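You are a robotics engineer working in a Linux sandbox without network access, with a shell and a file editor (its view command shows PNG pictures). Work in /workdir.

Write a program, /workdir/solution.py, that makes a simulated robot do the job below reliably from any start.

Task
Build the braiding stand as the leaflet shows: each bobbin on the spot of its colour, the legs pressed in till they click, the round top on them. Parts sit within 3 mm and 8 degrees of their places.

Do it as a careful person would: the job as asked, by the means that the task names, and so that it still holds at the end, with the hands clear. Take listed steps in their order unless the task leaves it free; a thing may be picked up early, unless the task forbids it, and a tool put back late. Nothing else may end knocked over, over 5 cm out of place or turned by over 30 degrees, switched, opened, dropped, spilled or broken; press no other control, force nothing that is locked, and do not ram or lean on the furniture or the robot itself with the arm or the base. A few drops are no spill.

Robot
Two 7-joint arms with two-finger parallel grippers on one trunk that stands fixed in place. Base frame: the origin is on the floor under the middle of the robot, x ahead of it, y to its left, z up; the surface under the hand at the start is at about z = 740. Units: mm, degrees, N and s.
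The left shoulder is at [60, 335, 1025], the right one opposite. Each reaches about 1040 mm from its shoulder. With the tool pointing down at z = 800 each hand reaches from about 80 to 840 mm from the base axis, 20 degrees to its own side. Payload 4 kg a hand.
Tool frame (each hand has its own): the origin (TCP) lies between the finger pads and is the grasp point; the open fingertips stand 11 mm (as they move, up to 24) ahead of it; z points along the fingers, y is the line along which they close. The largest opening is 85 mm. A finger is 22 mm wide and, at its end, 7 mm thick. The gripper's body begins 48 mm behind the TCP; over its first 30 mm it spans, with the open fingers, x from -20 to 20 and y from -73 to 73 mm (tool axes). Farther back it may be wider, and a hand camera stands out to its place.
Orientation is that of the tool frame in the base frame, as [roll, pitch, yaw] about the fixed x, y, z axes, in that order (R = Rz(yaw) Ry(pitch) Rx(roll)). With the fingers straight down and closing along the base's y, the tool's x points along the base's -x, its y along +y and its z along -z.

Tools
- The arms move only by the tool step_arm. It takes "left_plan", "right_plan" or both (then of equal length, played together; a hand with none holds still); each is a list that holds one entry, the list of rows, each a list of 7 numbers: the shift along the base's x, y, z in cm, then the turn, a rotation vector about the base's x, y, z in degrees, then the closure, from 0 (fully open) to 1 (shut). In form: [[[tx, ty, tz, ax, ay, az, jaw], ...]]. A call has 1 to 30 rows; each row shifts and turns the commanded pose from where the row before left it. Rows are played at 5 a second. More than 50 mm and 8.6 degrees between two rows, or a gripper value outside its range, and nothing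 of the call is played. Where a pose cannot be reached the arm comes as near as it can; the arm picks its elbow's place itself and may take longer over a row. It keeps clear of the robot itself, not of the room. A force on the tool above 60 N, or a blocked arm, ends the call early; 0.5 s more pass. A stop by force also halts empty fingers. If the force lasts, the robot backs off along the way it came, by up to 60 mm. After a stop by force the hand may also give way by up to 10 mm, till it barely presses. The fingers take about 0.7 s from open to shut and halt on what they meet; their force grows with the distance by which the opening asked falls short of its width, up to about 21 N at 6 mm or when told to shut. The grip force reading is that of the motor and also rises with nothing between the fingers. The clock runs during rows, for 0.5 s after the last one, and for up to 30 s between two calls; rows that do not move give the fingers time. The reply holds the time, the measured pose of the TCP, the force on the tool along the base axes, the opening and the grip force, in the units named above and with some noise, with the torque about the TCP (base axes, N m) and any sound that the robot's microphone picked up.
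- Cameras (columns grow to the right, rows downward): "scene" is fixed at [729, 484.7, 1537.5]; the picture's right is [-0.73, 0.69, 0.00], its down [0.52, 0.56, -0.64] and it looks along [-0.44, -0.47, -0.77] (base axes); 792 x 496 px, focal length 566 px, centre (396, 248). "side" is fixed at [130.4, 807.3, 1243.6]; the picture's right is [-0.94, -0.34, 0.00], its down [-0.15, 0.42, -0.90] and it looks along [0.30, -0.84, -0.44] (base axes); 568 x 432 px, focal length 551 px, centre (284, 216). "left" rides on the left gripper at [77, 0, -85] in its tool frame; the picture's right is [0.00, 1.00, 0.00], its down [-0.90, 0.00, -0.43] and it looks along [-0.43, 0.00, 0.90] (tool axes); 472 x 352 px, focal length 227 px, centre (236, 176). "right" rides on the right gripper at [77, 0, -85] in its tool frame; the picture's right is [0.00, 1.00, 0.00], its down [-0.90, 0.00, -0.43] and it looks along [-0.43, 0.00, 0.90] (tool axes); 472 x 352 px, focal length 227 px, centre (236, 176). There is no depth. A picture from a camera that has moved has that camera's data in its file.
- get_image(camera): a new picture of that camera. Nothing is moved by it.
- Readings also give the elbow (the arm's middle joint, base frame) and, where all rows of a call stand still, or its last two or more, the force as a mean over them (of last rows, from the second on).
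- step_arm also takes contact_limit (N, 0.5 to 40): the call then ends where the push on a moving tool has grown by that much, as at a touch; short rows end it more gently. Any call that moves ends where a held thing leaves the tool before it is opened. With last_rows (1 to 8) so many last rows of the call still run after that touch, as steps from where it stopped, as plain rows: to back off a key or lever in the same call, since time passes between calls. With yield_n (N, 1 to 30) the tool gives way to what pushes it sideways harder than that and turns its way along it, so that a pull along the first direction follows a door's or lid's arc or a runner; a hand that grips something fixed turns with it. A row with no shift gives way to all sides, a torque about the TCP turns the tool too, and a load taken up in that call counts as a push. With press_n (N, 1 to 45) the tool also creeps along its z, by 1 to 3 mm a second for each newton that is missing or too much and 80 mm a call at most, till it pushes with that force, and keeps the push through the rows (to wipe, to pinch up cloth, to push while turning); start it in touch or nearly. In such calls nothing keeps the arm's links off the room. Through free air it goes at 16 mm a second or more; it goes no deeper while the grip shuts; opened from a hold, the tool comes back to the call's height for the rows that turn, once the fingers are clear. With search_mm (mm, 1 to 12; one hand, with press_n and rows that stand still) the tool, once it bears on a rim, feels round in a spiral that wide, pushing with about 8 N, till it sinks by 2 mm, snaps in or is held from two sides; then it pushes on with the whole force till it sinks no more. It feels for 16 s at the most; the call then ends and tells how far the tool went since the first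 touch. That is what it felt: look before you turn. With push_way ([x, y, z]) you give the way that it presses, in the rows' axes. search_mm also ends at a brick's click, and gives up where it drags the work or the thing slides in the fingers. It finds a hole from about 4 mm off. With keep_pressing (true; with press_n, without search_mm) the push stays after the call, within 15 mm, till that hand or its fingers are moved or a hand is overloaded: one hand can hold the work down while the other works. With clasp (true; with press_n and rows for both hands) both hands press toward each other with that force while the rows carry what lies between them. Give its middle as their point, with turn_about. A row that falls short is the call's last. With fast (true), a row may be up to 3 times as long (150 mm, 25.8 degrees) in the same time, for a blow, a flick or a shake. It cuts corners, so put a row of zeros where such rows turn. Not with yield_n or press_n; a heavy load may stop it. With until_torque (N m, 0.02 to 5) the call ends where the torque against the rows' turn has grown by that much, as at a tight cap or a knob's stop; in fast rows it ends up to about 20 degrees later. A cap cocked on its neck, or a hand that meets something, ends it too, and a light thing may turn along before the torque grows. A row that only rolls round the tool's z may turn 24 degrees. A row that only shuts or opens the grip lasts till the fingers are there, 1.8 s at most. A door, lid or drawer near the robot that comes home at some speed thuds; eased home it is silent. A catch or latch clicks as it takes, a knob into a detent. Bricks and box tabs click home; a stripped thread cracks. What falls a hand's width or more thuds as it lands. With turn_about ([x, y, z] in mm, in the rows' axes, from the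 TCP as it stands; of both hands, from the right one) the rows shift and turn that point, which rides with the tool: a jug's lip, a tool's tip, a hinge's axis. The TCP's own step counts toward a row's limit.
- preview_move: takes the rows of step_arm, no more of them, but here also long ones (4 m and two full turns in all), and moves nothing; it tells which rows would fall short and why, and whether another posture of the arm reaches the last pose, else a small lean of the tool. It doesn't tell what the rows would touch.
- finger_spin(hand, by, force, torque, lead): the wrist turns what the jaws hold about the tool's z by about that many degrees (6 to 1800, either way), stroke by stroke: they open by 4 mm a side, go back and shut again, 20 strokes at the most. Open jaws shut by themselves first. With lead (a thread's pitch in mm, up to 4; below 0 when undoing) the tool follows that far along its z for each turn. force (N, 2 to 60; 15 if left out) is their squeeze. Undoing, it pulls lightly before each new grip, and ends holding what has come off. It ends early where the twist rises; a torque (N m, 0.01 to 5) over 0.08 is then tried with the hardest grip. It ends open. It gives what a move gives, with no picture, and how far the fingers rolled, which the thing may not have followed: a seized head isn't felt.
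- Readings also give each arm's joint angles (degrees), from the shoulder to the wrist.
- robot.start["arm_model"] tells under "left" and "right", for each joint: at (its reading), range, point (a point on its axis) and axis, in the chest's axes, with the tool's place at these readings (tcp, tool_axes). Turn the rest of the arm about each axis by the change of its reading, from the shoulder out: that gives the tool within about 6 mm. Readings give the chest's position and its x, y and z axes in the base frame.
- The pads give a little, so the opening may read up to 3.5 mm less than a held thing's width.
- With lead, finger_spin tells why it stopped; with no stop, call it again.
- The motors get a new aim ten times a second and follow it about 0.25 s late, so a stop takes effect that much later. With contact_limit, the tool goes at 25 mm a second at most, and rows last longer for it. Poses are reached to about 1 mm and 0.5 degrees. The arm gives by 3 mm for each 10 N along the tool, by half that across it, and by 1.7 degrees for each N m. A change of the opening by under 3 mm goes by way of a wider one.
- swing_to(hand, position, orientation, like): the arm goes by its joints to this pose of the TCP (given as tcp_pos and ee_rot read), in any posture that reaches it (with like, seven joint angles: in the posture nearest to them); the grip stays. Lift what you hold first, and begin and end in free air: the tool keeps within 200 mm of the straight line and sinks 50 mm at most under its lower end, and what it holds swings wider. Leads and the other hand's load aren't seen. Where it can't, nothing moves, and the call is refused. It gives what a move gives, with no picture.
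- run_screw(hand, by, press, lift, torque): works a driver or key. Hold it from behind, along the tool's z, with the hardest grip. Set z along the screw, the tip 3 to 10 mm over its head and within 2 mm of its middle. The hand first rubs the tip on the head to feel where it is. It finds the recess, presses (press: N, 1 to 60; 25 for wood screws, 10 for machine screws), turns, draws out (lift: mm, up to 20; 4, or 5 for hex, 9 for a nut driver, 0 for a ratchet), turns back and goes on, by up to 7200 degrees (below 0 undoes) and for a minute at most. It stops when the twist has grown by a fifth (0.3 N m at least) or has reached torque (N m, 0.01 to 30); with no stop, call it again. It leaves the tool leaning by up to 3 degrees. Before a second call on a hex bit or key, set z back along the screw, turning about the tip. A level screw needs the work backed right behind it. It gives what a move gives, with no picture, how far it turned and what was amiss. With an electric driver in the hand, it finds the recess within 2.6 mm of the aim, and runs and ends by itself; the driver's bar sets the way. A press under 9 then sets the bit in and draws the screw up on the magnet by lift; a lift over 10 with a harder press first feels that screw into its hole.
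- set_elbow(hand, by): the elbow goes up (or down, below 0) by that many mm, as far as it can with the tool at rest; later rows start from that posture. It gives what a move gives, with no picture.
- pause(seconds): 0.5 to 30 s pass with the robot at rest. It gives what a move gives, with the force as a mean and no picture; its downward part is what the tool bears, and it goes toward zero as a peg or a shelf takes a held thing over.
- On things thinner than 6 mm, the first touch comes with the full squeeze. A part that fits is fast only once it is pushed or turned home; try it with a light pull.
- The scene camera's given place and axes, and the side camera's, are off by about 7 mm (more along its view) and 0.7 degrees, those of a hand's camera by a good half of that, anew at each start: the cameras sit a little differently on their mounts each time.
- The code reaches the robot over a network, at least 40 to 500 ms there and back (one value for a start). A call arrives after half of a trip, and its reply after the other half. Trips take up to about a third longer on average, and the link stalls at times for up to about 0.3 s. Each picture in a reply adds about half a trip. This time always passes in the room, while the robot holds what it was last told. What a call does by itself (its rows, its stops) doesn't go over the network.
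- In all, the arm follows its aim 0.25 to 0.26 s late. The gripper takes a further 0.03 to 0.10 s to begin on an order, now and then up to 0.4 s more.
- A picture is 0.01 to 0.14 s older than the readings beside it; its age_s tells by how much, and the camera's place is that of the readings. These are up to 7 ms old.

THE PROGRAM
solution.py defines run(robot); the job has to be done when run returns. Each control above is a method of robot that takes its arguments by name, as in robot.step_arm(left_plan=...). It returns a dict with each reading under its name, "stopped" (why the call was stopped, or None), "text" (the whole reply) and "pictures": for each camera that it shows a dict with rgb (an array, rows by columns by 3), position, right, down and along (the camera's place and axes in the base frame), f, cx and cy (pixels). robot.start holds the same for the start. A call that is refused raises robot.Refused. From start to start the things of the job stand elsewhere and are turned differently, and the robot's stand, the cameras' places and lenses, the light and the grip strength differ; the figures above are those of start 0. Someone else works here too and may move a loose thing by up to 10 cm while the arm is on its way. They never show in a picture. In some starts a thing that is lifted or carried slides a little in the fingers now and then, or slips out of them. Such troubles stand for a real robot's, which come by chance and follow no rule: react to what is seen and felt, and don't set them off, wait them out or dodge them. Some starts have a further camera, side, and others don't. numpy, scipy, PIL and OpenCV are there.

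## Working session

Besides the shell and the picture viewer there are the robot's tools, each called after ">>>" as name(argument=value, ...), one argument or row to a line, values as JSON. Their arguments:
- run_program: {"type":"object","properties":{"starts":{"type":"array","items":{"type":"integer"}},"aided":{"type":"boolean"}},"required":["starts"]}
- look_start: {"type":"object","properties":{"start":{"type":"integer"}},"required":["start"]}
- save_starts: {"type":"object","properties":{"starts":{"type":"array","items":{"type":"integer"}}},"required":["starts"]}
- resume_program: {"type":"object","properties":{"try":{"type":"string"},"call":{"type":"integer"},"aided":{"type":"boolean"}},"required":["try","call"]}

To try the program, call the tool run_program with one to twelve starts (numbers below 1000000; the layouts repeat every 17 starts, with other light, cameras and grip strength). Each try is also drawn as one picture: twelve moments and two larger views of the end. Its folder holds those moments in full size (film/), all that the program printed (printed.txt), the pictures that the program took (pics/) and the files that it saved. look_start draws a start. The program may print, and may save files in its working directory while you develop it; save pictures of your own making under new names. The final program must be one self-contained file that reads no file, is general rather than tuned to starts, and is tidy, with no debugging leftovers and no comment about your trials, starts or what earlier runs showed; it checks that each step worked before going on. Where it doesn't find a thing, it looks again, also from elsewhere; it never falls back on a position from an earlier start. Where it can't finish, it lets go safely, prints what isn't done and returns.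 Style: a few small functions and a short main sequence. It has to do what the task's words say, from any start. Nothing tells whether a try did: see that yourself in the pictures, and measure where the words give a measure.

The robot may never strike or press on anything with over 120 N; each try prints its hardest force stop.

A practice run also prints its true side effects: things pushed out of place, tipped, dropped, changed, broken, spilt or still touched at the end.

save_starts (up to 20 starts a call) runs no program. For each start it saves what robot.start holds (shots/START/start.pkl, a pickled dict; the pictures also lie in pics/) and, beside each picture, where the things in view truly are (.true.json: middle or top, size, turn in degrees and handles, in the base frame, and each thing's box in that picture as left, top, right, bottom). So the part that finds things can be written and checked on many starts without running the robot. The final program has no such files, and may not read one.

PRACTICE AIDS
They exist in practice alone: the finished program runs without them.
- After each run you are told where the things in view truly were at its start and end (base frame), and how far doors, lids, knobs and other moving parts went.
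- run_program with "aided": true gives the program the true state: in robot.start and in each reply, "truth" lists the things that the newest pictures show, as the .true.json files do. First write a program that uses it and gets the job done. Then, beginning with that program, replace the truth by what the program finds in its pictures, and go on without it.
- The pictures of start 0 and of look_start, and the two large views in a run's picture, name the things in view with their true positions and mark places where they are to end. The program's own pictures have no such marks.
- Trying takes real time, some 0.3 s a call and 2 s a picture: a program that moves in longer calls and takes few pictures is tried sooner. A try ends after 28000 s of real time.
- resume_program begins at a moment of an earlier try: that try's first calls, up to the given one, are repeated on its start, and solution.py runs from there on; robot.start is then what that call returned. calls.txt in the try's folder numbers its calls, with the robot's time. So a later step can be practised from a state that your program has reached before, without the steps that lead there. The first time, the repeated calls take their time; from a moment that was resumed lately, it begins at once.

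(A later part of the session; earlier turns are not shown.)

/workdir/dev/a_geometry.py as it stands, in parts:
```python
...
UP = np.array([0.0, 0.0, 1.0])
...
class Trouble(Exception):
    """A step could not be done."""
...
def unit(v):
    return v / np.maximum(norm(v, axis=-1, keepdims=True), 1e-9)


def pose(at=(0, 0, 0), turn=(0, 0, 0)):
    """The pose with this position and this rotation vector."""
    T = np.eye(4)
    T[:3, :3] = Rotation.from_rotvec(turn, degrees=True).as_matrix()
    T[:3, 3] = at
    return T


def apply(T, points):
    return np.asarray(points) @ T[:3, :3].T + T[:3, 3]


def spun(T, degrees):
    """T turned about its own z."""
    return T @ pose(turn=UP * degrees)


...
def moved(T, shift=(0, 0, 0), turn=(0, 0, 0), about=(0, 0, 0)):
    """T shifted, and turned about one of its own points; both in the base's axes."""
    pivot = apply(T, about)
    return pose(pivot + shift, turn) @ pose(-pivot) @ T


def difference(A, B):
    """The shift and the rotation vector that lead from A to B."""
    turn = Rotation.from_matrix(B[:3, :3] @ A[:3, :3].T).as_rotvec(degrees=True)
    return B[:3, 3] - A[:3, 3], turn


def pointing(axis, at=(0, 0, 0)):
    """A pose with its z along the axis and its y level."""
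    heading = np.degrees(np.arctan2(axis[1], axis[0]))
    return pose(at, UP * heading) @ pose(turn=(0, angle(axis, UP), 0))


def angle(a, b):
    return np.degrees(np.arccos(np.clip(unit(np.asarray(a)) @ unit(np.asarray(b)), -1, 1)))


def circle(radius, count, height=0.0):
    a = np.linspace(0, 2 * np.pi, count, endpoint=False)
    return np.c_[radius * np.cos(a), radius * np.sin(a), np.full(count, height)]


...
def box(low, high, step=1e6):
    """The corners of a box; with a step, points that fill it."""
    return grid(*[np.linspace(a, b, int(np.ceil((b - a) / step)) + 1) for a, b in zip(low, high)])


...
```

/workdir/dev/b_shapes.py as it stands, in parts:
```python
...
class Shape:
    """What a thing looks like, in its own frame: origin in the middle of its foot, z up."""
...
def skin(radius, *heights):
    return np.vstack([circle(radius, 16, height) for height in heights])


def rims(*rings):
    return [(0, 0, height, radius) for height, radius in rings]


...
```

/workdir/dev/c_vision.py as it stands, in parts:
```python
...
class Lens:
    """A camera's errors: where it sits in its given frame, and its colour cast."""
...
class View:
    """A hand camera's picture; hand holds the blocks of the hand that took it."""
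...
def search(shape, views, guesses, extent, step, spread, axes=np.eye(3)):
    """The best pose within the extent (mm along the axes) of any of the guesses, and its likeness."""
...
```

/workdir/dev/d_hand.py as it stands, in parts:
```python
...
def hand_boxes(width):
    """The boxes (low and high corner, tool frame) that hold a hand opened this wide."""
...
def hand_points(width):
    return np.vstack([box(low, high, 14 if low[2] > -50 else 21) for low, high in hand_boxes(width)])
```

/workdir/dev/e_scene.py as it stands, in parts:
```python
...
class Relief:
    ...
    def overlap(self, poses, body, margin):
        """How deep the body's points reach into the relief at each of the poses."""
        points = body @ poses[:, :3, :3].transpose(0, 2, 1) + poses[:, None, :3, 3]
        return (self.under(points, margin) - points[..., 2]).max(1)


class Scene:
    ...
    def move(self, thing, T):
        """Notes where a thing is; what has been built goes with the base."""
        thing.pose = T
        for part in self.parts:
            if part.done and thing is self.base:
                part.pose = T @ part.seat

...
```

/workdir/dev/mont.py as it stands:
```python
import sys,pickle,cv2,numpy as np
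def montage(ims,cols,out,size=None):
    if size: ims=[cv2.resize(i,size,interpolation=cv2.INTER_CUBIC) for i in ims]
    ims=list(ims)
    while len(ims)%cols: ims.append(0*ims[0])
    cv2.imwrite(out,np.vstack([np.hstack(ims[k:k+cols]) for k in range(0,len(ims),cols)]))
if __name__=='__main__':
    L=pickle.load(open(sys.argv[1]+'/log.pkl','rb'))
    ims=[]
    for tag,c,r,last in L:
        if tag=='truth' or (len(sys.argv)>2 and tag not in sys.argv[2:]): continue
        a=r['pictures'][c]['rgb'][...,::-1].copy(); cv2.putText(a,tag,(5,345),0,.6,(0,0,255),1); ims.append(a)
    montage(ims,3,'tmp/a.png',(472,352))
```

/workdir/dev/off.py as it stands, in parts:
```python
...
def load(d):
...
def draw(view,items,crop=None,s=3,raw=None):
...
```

View /workdir/tmp/a.png

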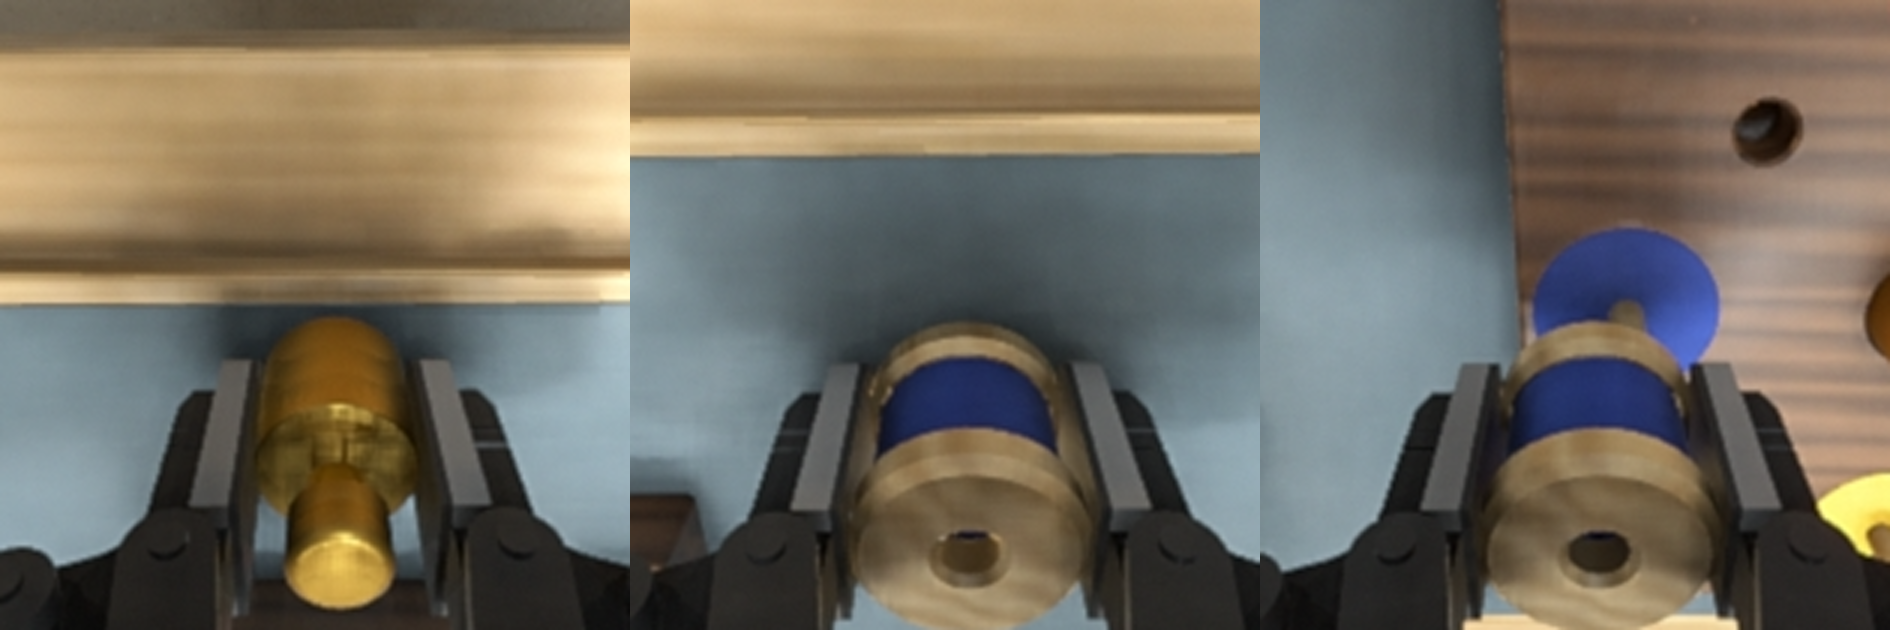

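```bash
cd /workdir && cat > tmp/m.py <<'E'
exec(open('/workdir/dev/off.py').read())
def tool(r,h): return pose(r[h+'_tcp_pos'],Rotation.from_euler('xyz',r[h+'_ee_rot'],degrees=True).as_rotvec(degrees=True))
def bob(c):
    return Shape(profile=[(0,15.5),(2.5,18),(6,18),(7.5,16),(7.51,15.5),(30.49,15.5),(30.5,16),(32,18),(35.5,18),(38,15.5)],
      rings=rims((2.5,18),(7.5,15.5),(32,18),(35.5,18),(38,15.5),(38,4.2),(0,15.5),(0,4.2)),paint=[(c,skin(15.5,10,16,22,28))],blocks=[skin(18,0,38)])
ims=[]
L=pickle.load(open('runs/007_start0/log.pkl','rb'))
for i,sh,h0 in ((1,WEIGHT,33),(7,bob('blue'),26)):
    tag,c,r,last=L[i]; v=View(r['pictures'][c],Lens(),[]); TT=tool(last,c)
    P,s=search(sh,[v],[pose(TT[:3,3]-UP*h0)],(9,9,9),3,FREE); print(s,np.r_[difference(TT,P)][:3],angle(P[:3,2],UP))
    ims.append(draw(v,[(sh,P)],crop=62,s=5,raw=r['pictures'][c]))
L=pickle.load(open('runs/005_start14/log.pkl','rb'))
for i in (6,8,9,10):
    tag,c,r,last=L[i]; v=View(r['pictures'][c],Lens(),[]); 
    t=[t for t in r['truth'] if ('weight' if i==6 else 'green') in t['name']][0]
    sh=WEIGHT if i==6 else bob('green')
    G=[pose(np.array(t['centre'])-UP*24)] if i==6 else [pointing(w,t['centre']-19*w) for w in circle(1,36)]
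    P,s=search(sh,[v],G,(12,12,9),3,FREE); print(s,angle(P[:3,2],UP))
    ims.append(draw(v,[(sh,P)],crop=62,s=5,raw=r['pictures'][c]))
montage(ims,3,'tmp/a.png')
E
python tmp/m.py
```

```text
0.5673960442045064 [  5.08   2.4  -31.5 ] 2.5700704197909237
0.4431406152654675 [  6.88   3.12 -23.31] 2.1583096226964553
0.5573885095199098 2.9457419304721957
0.448601773794637 86.25943530689412
0.5069289618774889 90.3009860569167
0.5122716520319811 88.07049408032114
```

View /workdir/tmp/a.png

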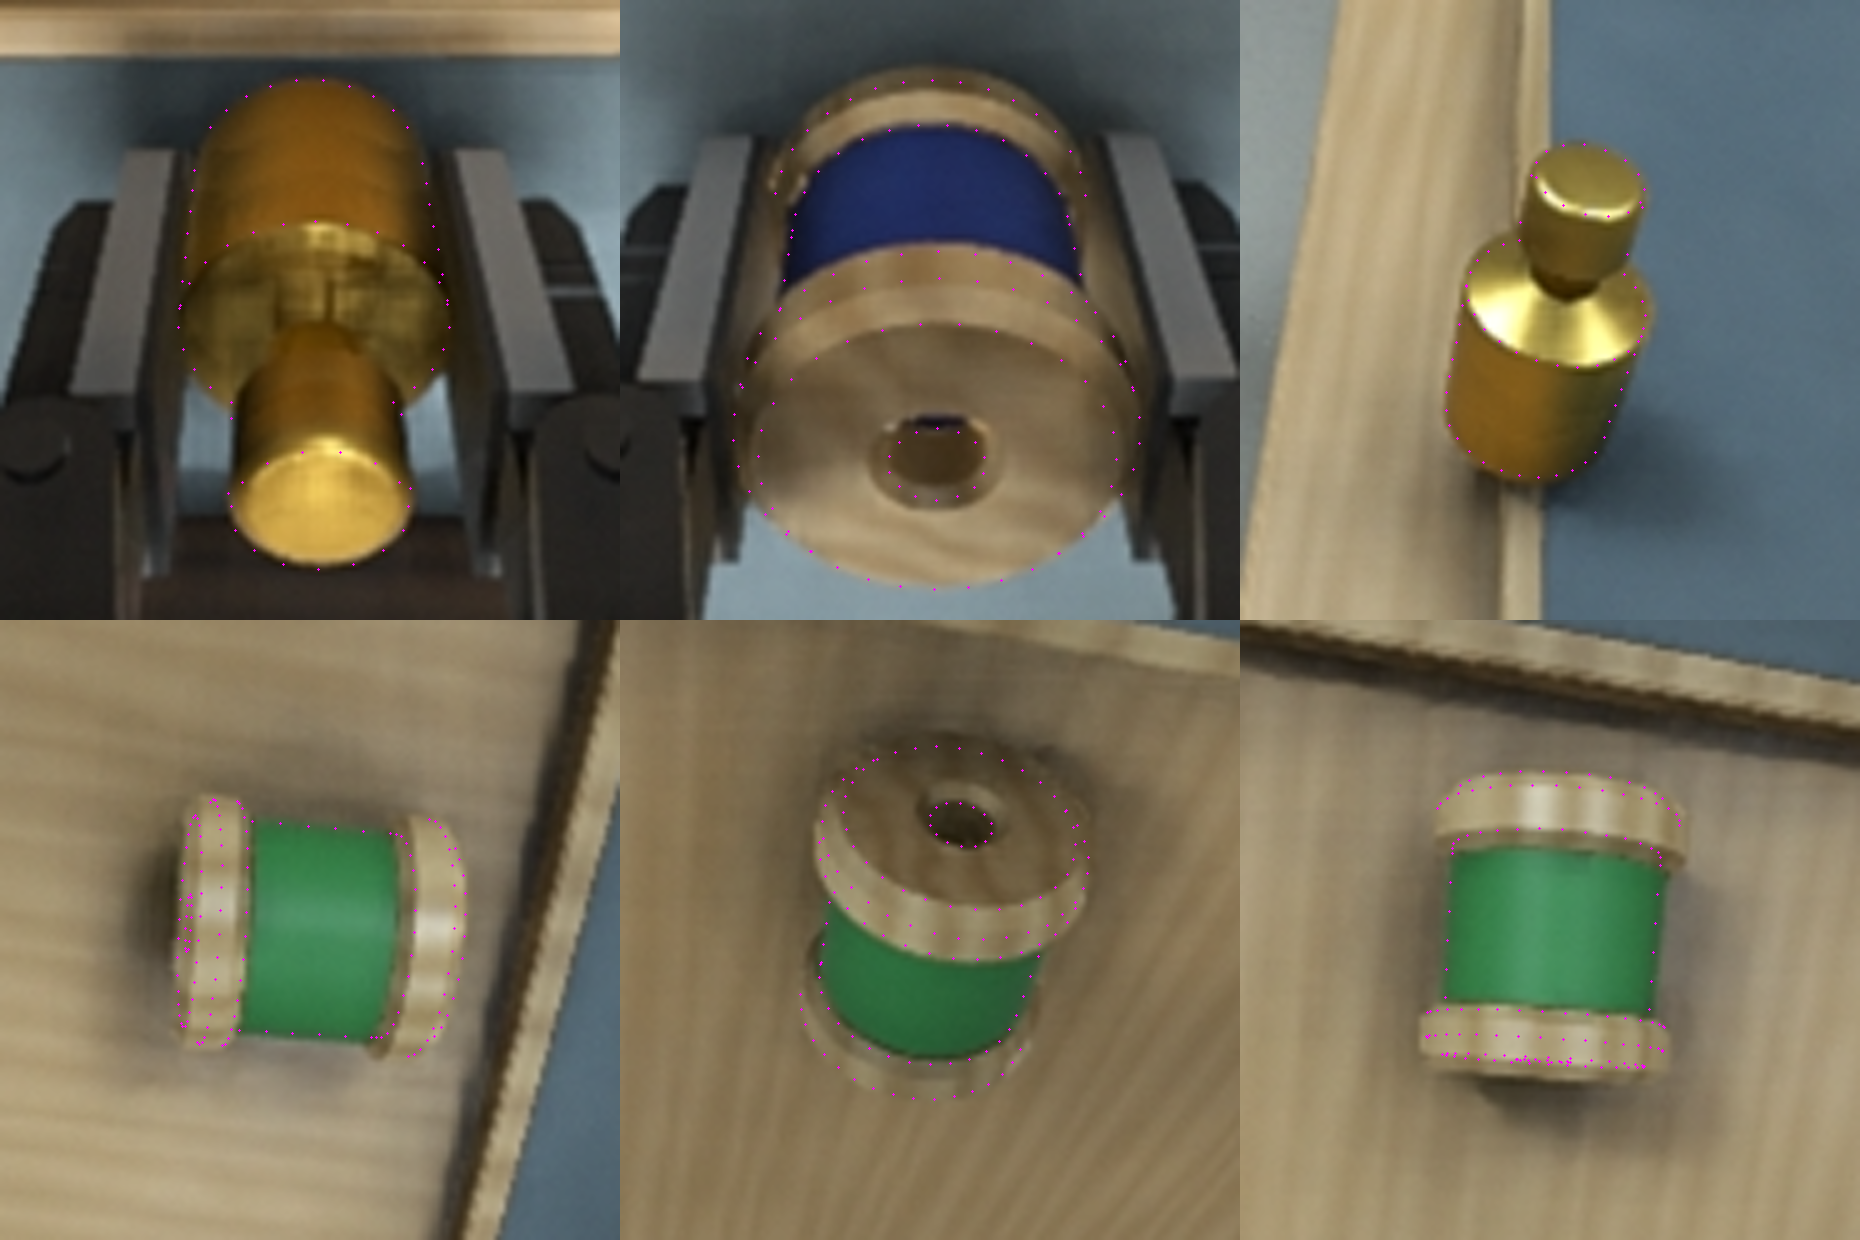

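```bash
cd /workdir && cat > dev/f_arm.py <<'E'


# ---------------------------------------------------------------- moving an arm

def posture(side, poses):
    """The wrist's distance from the shoulder, its bend and its roll, with the elbow up."""
    y, z, at = np.moveaxis(poses[..., :3, 1:], -1, 0)
    span = at - 310 * z - (60, 335 * side, 1025)
    reach, way = norm(span, axis=-1, keepdims=True), unit(span)
    along = (421 ** 2 - 314 ** 2 + reach ** 2) / (2 * reach)
    elbow = along * way + np.sqrt(np.maximum(421 ** 2 - along ** 2, 0)) * unit(UP - way[..., 2:] * way)
    forearm = unit(span - elbow)
    hinge = np.cross(forearm, z)
    roll = np.arctan2((np.cross(y, hinge) * z).sum(-1), -(y * hinge).sum(-1))
    return reach[..., 0], np.degrees(np.arccos((forearm * z).sum(-1))), np.degrees(roll)


def strain(side, poses):
    """0 for an easy posture, more toward the arm's limits, infinite beyond them."""
    reach, bend, roll = posture(side, poses)
    used = np.array([(reach - 640) / 80, (360 - reach) / 90, (bend - 95) / 17, (50 - bend) / 32,
                     (abs(roll) - 110) / 45]).clip(0)
    return np.where(used.max(0) < 1, 2 * (used ** 2).sum(0), np.inf)


def between(A, B, twist=0.0, step=40):
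    """Even steps from A to B, which roll the tool the way round that comes nearest to twist."""
    swing = unit(np.cross(A[:3, 2], B[:3, 2])) * angle(A[:3, 2], B[:3, 2])
    roll = heading(inv(moved(A, turn=swing)) @ B)
    roll += 360 * round((twist - roll) / 360)
    shift = B[:3, 3] - A[:3, 3]
    count = int(max(norm(shift) / step, np.hypot(norm(swing), roll) / step * 5)) + 1
    return np.array([moved(spun(A, t * roll), t * shift, t * swing) for t in np.linspace(0, 1, count + 1)])


class Arm:
    def __init__(self, robot, name, scene):
        self.robot, self.name, self.scene = robot, name, scene
        self.side = 1 if name == "left" else -1
        self.reading, self.lens = robot.start, Lens()
        self.opening = 85
        self.load = self.grip = None    # the part in the hand, and its pose in the tool frame

    def read(self, name):
        return self.reading[f"{self.name}_{name}"]

    @property
    def pose(self):
        turn = Rotation.from_euler("xyz", self.read("ee_rot"), degrees=True)
        return pose(self.read("tcp_pos"), turn.as_rotvec(degrees=True))

    def rows(self, path):
        steps = [difference(A, B) for A, B in zip(path, path[1:])]
        return [[*(shift / 10).tolist(), *turn.tolist(), 1 - self.opening / 85] for shift, turn in steps]

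    def play(self, path, **options):
        """Moves along the path, and tells whether a touch ended the move."""
        rows = self.rows([*path, path[-1]])
        for first in range(0, len(rows), 30):
            self.reading = self.robot.step_arm(**{f"{self.name}_plan": [rows[first:first + 30]]}, **options)
            if self.load and self.read("gripper_width") < self.load.kind.width - 5:
                self.load = None
                raise Trouble("the part slipped out of the fingers")
            if self.reading["stopped"] and not options:
                raise Trouble(self.reading["stopped"])
            if self.reading["stopped"]:
                return True
        return False

    def go(self, T, **options):
        return self.play(between(self.pose, T), **options)

    def set_opening(self, width):
        self.opening = min(width, 85)
        self.play([self.pose] * 3)

    def body(self):
        """Points of the hand and of what it holds, in the tool frame."""
        points = hand_points(self.read("gripper_width"))
        return np.vstack([points, apply(self.grip, self.load.shape.hull)]) if self.load else points

    def route(self, goal):
        """Paths up, across and down to the goal: the lowest that is clear of all things."""
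        start, relief, body = self.pose, self.scene.relief(self.load), self.body()
        roll = self.read("joint angles")[6]
        path = between(start, goal, posture(self.side, goal)[2] - roll, step=12)
        t = np.linspace(0, 1, len(path))
        aside = np.sin(np.pi * t)[:, None] * unit(np.cross(UP, goal[:3, 3] - start[:3, 3]))
        routes = []
        for bow in (0, 70, -70, 140, -140):
            across = path.copy()
            across[:, :3, 3] += bow * aside
            needed = across[:, 2, 3] + relief.overlap(across, body, 14) + 18
            for level in range(760, 1500, 10):
                across[:, 2, 3] = (1 - t) * max(start[2, 3], level) + t * max(goal[2, 3], level)
                if (across[:, 2, 3] > needed).all():
                    break
            too_far = max(posture(self.side, across)[0].max() - 700, 0)
            routes.append((across[:, 2, 3].mean() + abs(bow) / 3 + 10 * too_far, across))
        across = min(routes, key=lambda route: route[0])[1]
        return [between(start, across[0]), [*across[:-1:3], across[-1]], between(across[-1], goal)]

    def travel(self, goal):
        for path in self.route(goal):
            if np.abs(path[-1] - path[0]).max() > 0.01:
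                self.play([self.pose, *path[1:]])

    def can_reach(self, goal):
        path = np.vstack(self.route(goal))
        path = path[np.linspace(0, len(path) - 1, min(len(path), 30)).round().astype(int)]
        return "short" not in self.robot.preview_move(**{f"{self.name}_plan": [self.rows(path)]})["text"]

    def aimed(self, target, distance, way, roll):
        """The pose, with the tool along way and this roll, whose camera sees the target from that far."""
        T = pointing(way)
        for _ in range(3):
            T[:3, 3] = target - T[:3, :3] @ (distance * np.array([-0.2, 0, 0.98]) + (77, 0, -85))
            T = spun(T, roll - posture(self.side, T)[2])
        return T

    def look(self):
        picture = self.robot.get_image(camera=self.name)["pictures"][self.name]
        boxes = hand_boxes(self.read("gripper_width"))[:7]
        return View(picture, self.lens, [apply(self.pose, box(*corners)) for corners in boxes])
E
python - <<'E'
a=open('/workdir/dev/a_geometry.py').read()
a=a.replace('''    heading = np.degrees(np.arctan2(axis[1], axis[0]))
    return pose(at, UP * heading) @ pose(turn=(0, angle(axis, UP), 0))
''','''    return pose(at, UP * np.degrees(np.arctan2(axis[1], axis[0]))) @ pose(turn=(0, angle(axis, UP), 0))


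def heading(T):
    return np.degrees(np.arctan2(T[1, 0], T[0, 0]))
''')
open('/workdir/dev/a_geometry.py','w').write(a)
E
cat > tmp/m.py <<'E'
exec(open('/workdir/dev/t_find.py').read().split("if __name__")[0])
E=[]
for d in sorted(glob.glob('runs/006_*')):
    L,T,P=load(d)
    for n,kw,o in L:
        if n=='get_image': continue
        for h,s in (('left',1),('right',-1)):
            if n=='start' or h+'_plan' in kw:
                r,b,ro=posture(s,tool(o,h)); j=o[h+'_joint angles']
                E.append((r,b,b-abs(j[5]),ro,(ro-j[6]+180)%360-180,j[3]))
E=np.array(E); print(np.percentile(E,[0,1,10,50,90,99,100],axis=0))
print(E[np.argsort(-abs(E[:,4]))[:10]])
for n in range(17):
    s=pickle.load(open(f'shots/{n}/start.pkl','rb')); print(n,s['left_tcp_pos'],s['right_tcp_pos'],s['chest position'],s['left_joint angles'][6],s['right_joint angles'][6],s['left_ee_rot'])
E
python tmp/m.py
```

```text
[[ 392.1    47.35  -20.22 -178.64 -175.08    6.1 ]
 [ 418.62   51.45  -14.73 -171.05 -170.35   27.7 ]
 [ 460.34   56.58   -5.41 -150.69  -50.17   60.5 ]
 [ 545.55   76.96   -0.66  -52.54   12.28   85.15]
 [ 637.56   86.56    0.33  150.42   88.39  103.46]
 [ 713.94  101.2     4.8   167.78  167.8   111.5 ]
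 [ 735.22  118.25    6.02  178.18  178.88  116.6 ]]
[[ 492.84   67.83    3.63  -95.42  178.88   96.4 ]
 [ 540.09   75.78   -4.62 -103.87  175.33   85.8 ]
 [ 460.74   62.71    1.31  -88.88 -175.08  103.8 ]
 [ 460.6    62.41    0.21  -87.84 -175.04  103.9 ]
 [ 534.34   70.32    4.62  -94.61 -172.81   86.9 ]
 [ 520.03   74.92   -8.78 -110.01  171.89   90.2 ]
 [ 577.9    74.31    4.31  -93.29 -170.69   76.5 ]
 [ 493.55   67.71    5.31  -94.86 -169.96   95.8 ]
 [ 599.92   81.6    -2.4  -103.02  168.78   71.1 ]
 [ 564.86   77.62    0.02  -99.2   166.7    80.9 ]]
0 [420.3, 186.6, 1073.2] [444.8, -116.6, 1076.7] [-0.1, -0.0, 1024.9] 150.5 142.7 [180.0, 0.0, -180.0]
1 [428.6, 166.7, 1121.0] [434.4, -150.8, 1120.1] [0.0, 0.2, 1024.8] 149.8 144.1 [-180.0, 0.2, 180.0]
2 [400.0, 226.9, 1117.5] [426.8, -171.8, 1082.5] [-0.1, 0.0, 1024.9] 160.9 144.5 [180.0, 0.0, -180.0]
3 [436.9, 142.9, 1077.7] [485.8, -244.1, 1024.8] [0.0, -0.0, 1024.9] 147.0 139.8 [180.0, 0.0, 180.0]
4 [517.4, 166.0, 1027.8] [469.5, -274.1, 1037.5] [0.1, 0.1, 1024.8] 146.4 141.6 [-180.0, 0.0, 180.0]
5 [426.0, 173.2, 1108.3] [419.0, -189.3, 1116.7] [0.0, -0.0, 1024.5] 148.5 147.4 [-180.0, 0.0, 180.0]
6 [500.2, 378.3, 1083.1] [449.3, -98.3, 1050.0] [-0.1, -0.1, 1024.8] -154.5 138.7 [180.0, 0.0, 180.0]
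7 [425.8, 173.8, 1076.3] [524.0, -144.3, 1028.9] [0.1, 0.0, 1024.8] 144.7 144.0 [180.0, 0.0, 180.0]
8 [482.7, 250.0, 1057.7] [442.8, -124.7, 1086.8] [0.2, -0.0, 1024.9] 154.4 142.1 [-180.0, 0.0, 180.0]
9 [436.7, 323.7, 1065.8] [447.4, -105.3, 1079.4] [-0.0, 0.2, 1024.6] 141.2 141.7 [-180.0, 0.1, -179.9]
10 [408.0, 212.0, 1126.2] [446.2, -110.8, 1042.0] [-0.1, 0.1, 1024.8] 158.6 139.8 [-180.0, 0.0, 180.0]
11 [461.0, 287.2, 1062.3] [430.9, -161.1, 1094.0] [0.0, 0.0, 1024.9] 167.9 143.4 [-179.8, 0.0, 180.0]
12 [470.4, 271.9, 1069.7] [510.9, -185.3, 1046.3] [-0.1, -0.0, 1024.7] 157.5 144.6 [-180.0, 0.0, -180.0]
13 [511.1, 337.2, 1029.5] [448.5, -101.8, 1038.3] [-0.1, 0.0, 1024.7] -158.2 138.2 [180.0, 0.0, -180.0]
14 [463.0, 344.6, 1057.8] [450.6, -91.5, 1114.3] [0.1, 0.1, 1024.6] -154.6 142.6 [-180.0, 0.0, 180.0]
15 [444.7, 396.7, 1059.8] [452.2, -82.8, 1093.9] [0.0, -0.1, 1024.8] -152.6 141.7 [-180.0, 0.1, -180.0]
16 [439.2, 136.3, 1070.2] [485.5, -244.4, 1022.9] [0.0, 0.1, 1024.8] 139.7 139.8 [180.0, 0.0, -180.0]
```

```bash
cd /workdir && cat > tmp/m.py <<'E'
exec(open('/workdir/dev/t_find.py').read().split("if __name__")[0])
for d in ['runs/006_start1','runs/006_start14']:
    L,T,P=load(d)
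    for n,kw,o in L:
        if n=='get_image': continue
        for h,s in (('left',1),('right',-1)):
            if n=='start' or h+'_plan' in kw:
                TT=tool(o,h); r,b,ro=posture(s,TT); j=np.array(o[h+'_joint angles'])
                print(h[0],(TT[:3,3]-310*TT[:3,2]).round(),TT[:3,2],np.round([r,b,ro]),j.round(),np.round(o[h+'_elbow']))
E
python tmp/m.py
```

```text
l [ 428.  167. 1431.] [ 0. -0. -1.] [573.  89. 155.] [  3.  14. -28.  78.   6.  89. 150.] [ 158.  330. 1433.]
r [ 434. -151. 1430.] [ 0.  0. -1.] [ 582.   89. -154.] [ -2.  18. -39.  76.  11.  90. 144.] [ 182. -341. 1429.]
l [ 329.  500. 1412.] [ 0. -0. -1.] [499.  84. 166.] [-31.   1.   2.  96.  -0.  84. 167.] [  60.  338. 1446.]
r [ 521.  -45. 1321.] [-0. -0. -1.] [ 620.   80. -148.] [ 14.  38. -35.  66.  21.  82. 134.] [ 308. -276. 1360.]
r [ 305.  -47. 1334.] [ 0.35  0.   -0.94] [489.  58. -62.] [ 32.  12. -20.  98.  23.  60.  58.] [ 132. -289. 1437.]
r [ 503.  -53. 1320.] [-0.  0. -1.] [602.  78. -18.] [28. 31. -7. 71.  4. 78. 15.] [ 253. -233. 1386.]
r [ 509. -299. 1312.] [ 0.    0.42 -0.91] [534.  70. -95.] [-24.  27. -43.  87.  -7.  66.  78.] [ 231. -416. 1401.]
r [ 340. -206. 1364.] [ 0.25  0.26 -0.93] [ 458.   55. -159.] [-43.   6. -72. 103.  -1.  55. 154.] [  78. -362. 1441.]
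r [ 543.  -44. 1192.] [ 0.01 -0.   -1.  ] [ 588.   63. -149.] [  9.  50. -43.  74.  34.  69. 126.] [ 376. -285. 1302.]
r [ 511.  -83. 1194.] [ 0.  0. -1.] [544.  58. -61.] [ 16.  39. -22.  86.  16.  59.  49.] [ 311. -264. 1358.]
r [ 512.  -84. 1349.] [ 0.  0. -1.] [ 610.   82. -111.] [  9.  33. -37.  68.  19.  84.  97.] [ 287. -300. 1376.]
r [ 411. -192. 1370.] [-0.   -0.01 -1.  ] [ 512.   77. -150.] [-19.  16. -52.  92.  13.  79. 137.] [ 162. -376. 1430.]
r [ 580. -195. 1370.] [-0.  0. -1.] [ 640.   88. -150.] [ -5.  38. -43.  59.  25.  91. 134.] [ 312. -362. 1360.]
r [ 579. -428. 1369.] [ 0.01  0.   -1.  ] [ 629.   86. -150.] [-29.  35. -37.  62.  20.  89. 137.] [ 265. -452. 1374.]
r [ 410. -426. 1369.] [ 0. -0. -1.] [ 499.   77. -150.] [-49.  11. -40.  94.   8.  77. 143.] [ 106. -394. 1436.]
r [ 332. -499. 1411.] [-0.  0. -1.] [ 500.   84. -151.] [-62.   2. -31.  94.   1.  84. 151.] [  60. -344. 1445.]
l [ 522.  -44. 1318.] [-0. -0. -1.] [666.  87. 141.] [ 28.  44. -26.  51.  18.  88. 131.] [ 321.  199. 1324.]
l [ 304.  -43. 1334.] [ 0.34  0.   -0.94] [546.  64.  57.] [ 48.  21. -13.  86.  24.  66.  53.] [ 162.  224. 1419.]
l [ 506.  -38. 1319.] [-0.  0. -1.] [651.  85.  10.] [39. 39. -1. 57.  1. 84. 10.] [ 272.  166. 1352.]
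l [ 509.  210. 1315.] [ 0.   -0.43 -0.9 ] [548.  67.  84.] [ -5.  26. -31.  84. -11.  64.  72.] [ 244.  352. 1404.]
l [ 340.  117. 1362.] [ 0.25 -0.25 -0.93] [490.  54. 144.] [ -5.  11. -50.  97.  10.  55. 133.] [ 136.  343. 1438.]
l [ 546.  -43. 1191.] [ 0.  0. -1.] [637.  70. 142.] [ 23.  54. -35.  60.  29.  74. 126.] [ 373.  206. 1277.]
l [ 510.   -9. 1196.] [ 0.  0. -1.] [592.  64.  52.] [ 29.  43. -15.  74.  12.  64.  44.] [ 315.  196. 1335.]
l [ 511.  -10. 1349.] [-0.  0. -1.] [654.  88. 103.] [ 24.  39. -29.  55.  18.  89.  93.] [ 303.  227. 1354.]
l [ 411.  105. 1370.] [-0. -0. -1.] [543.  79. 150.] [  2.  20. -44.  85.  14.  80. 137.] [ 199.  330. 1423.]
l [ 583.  107. 1371.] [-0. -0. -1.] [667.  92. 150.] [  9.  41. -36.  50.  22.  94. 138.] [ 328.  294. 1346.]
l [ 579.  336. 1371.] [ 0.01  0.   -1.  ] [624.  86. 150.] [-17.  32. -32.  64.  16.  87. 139.] [ 274.  404. 1382.]
l [ 411.  331. 1369.] [-0.    0.01 -1.  ] [491.  76. 149.] [-31.   8. -35.  97.   5.  76. 145.] [ 107.  364. 1440.]
l [ 330.  502. 1408.] [ 0. -0. -1.] [497.  83. 152.] [-50.   2. -17.  95.   0.  83. 152.] [  62.  341. 1444.]
l [ 463.  345. 1368.] [-0. -0. -1.] [ 529.   78. -179.] [  47.   22.   71.   91.  -21.   82. -155.] [ 176.  219. 1411.]
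r [ 451.  -91. 1424.] [-0. -0. -1.] [ 609.   91. -148.] [ 18.  21. -20.  69.   7.  91. 143.] [ 206. -287. 1418.]
l [ 327.  500. 1408.] [ 0.  0. -1.] [ 495.   83. -148.] [  50.   -5.   79.   98.    5.   83. -152.] [  48.  357. 1444.]
r [ 471.   55. 1319.] [ 0. -0. -1.] [ 638.   83. -137.] [ 33.  38. -20.  60.  13.  83. 129.] [ 282. -190. 1356.]
r [ 255.   53. 1335.] [ 0.35  0.   -0.94] [534.  65. -49.] [65. 18.  3. 89. 19. 65. 51.] [ 121. -212. 1427.]
r [ 453.   46. 1320.] [-0.  0. -1.] [622.  80.  -6.] [50. 34. 13. 67. -8. 80. 12.] [ 212. -154. 1370.]
r [ 460. -200. 1312.] [-0.    0.42 -0.91] [510.  63. -83.] [  8.  18. -13.  93. -22.  62.  80.] [ 193. -313. 1424.]
r [ 290. -106. 1366.] [ 0.26  0.25 -0.93] [ 471.   54. -135.] [ 17.   3. -29. 102.   2.  54. 134.] [  82. -328. 1448.]
r [ 500.   56. 1192.] [-0. -0. -1.] [ 612.   66. -138.] [ 30.  48. -23.  68.  18.  68. 127.] [ 331. -178. 1310.]
r [ 457.   16. 1193.] [ 0.  0. -1.] [556.  59. -48.] [42. 38.  1. 84. -1. 58. 50.] [ 258. -161. 1357.]
r [ 456.   16. 1351.] [ 0.01 -0.   -1.  ] [622.  83. -99.] [ 34.  31. -13.  66.   7.  83.  95.] [ 242. -212. 1384.]
r [ 360.  -92. 1369.] [ 0.   -0.01 -1.  ] [ 517.   77. -149.] [ 19.  12. -24.  92.   5.  78. 145.] [ 142. -308. 1436.]
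r [ 531.  -96. 1370.] [-0.01  0.   -1.  ] [ 631.   87. -150.] [ 18.  31. -16.  63.   8.  87. 145.] [ 271. -270. 1385.]
r [ 531. -326. 1366.] [ 0. -0. -1.] [ 582.   81. -150.] [ -6.  23. -10.  76.   4.  81. 148.] [ 220. -354. 1410.]
r [ 362. -323. 1370.] [ 0.  0. -1.] [ 458.   76. -150.] [-10.  -0. -11. 104.   0.  76. 151.] [  55. -335. 1446.]
r [ 327. -503. 1411.] [ 0.  0. -1.] [ 499.   84. -152.] [-26.   1.   7.  96.  -0.  84. 153.] [  62. -336. 1446.]
l [ 473.   47. 1320.] [-0. -0. -1.] [ 584.   76. -165.] [  60.   32.   45.   78.  -22.   80. -146.] [ 179.  137. 1379.]
l [ 252.   57. 1334.] [ 0.34 -0.01 -0.94] [ 458.   59. -134.] [  88.    5.   37.  106.   14.   57. -128.] [  69.  285. 1444.]
l [ 448.   55. 1322.] [ 0.  0. -1.] [563.  74. -35.] [ 44.  24.  14.  82.  -6.  74. -29.] [ 188.  211. 1409.]
l [ 460.  307. 1313.] [-0.   -0.42 -0.91] [494.  68. -34.] [ 20.  15.  21.  98. -32.  72. -28.] [ 170.  296. 1430.]
l [ 292.  222. 1363.] [ 0.26 -0.25 -0.93] [ 425.   55. -153.] [  20.   -6.   -4.  111.   -9.   56. -150.] [  15.  352. 1442.]
l [ 483.   26. 1191.] [-0. -0. -1.] [ 550.   58. -166.] [  35.   37.   -1.   85.    1.   58. -166.] [ 273.  190. 1360.]
l [ 433.   33. 1194.] [ 0. -0. -1.] [509.  54. -79.] [ 23.  35. -24.  94.  17.  55. -93.] [ 284.  241. 1373.]
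l [ 433.   33. 1351.] [ 0. -0. -1.] [ 580.   79. -129.] [  29.   24.  -15.   77.    6.   79. -134.] [ 213.  251. 1407.]
l [ 361.  206. 1368.] [-0.  0. -1.] [ 474.   76. -150.] [  18.    3.   -4.  101.    0.   76. -149.] [  82.  329. 1446.]
l [ 529.  202. 1368.] [ 0. -0. -1.] [ 596.   83. -150.] [  15.   24.    0.   73.   -0.   83. -149.] [ 230.  287. 1407.]
l [ 533.  437. 1369.] [-0. -0. -1.] [ 594.   83. -150.] [  -6.   24.   10.   73.   -4.   83. -146.] [ 232.  356. 1409.]
l [ 358.  433. 1370.] [ 0. -0. -1.] [ 466.   76. -150.] [  -7.    1.   13.  103.   -0.   76. -149.] [  69.  335. 1445.]
l [ 330.  502. 1412.] [ 0.  0. -1.] [ 500.   84. -148.] [ -13.    0.   20.   96.   -0.   84. -147.] [  64.  335. 1446.]
```

```bash
cd /workdir && ls dev && sed -i 's|roll = self.read("joint angles")\[6\]|roll = self.side * self.read("joint angles")[6]|' dev/f_arm.py && grep -n "joint angles" dev/f_arm.py && grep -h -i -m3 "snap\|short" runs/00[3457]*/printed.txt | cut -c1-420 | head; ls runs/007_start0; head -5 runs/007_start0/calls.txt | cut -c1-200
```

```text
a_geometry.py
b_shapes.py
c_vision.py
collect.py
colstat.py
d_hand.py
e_scene.py
f_arm.py
fit0.py
fit1.py
hook.py
mont.py
off.py
t_cal.py
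t_col.py
t_find.py
t_find2.py
t_find3.py
t_prof.py
t_prof2.py
xlib.py
85:        roll = self.side * self.read("joint angles")[6]
right hand would fall short: row 2, 3 (row 2: joint 7 at its end (1 is at the shoulder); short by 293.0 mm and 53.0 degrees; no clear posture reaches the last pose from here)
move left [367.5  47.4 929.1] err [-0.5  0.4  9.1] [ 0.1  0.1 -0.2] t 40.1 F [-1.2, 0.2, 1.0] M [-0.02, 0.04, -0.01] w 17.6 21.4 stopped in row 9 (left hand): the force on the tool changed by as much as was asked; the commanded pose now lies on the row's line, as far along as the tool got ['heard: snap', "stopped in row 9 (left hand): the force on the tool changed by as much as was asked; the commanded pose now lies 
move right [454.7 111.5 931.6] err [-5.3 -6.7  2. ] [ 0.6  0.5 10.4] t 16.3 F [-0.1, 0.0, -0.5] M [-0.02, -0.01, -0.03] w 85.3 0.0 None ['right hand out of reach, approached as far as the arm can: row 12 (row 12: the arm would meet the other arm; short by 6.0 mm and 8.0 degrees)']
calls.txt
film
film.png
log.pkl
pics
printed.txt
solution.py
1 3.6 s step_arm
2 6.7 s step_arm
3 8.2 s step_arm
4 9.6 s step_arm
5 10.9 s step_arm
```

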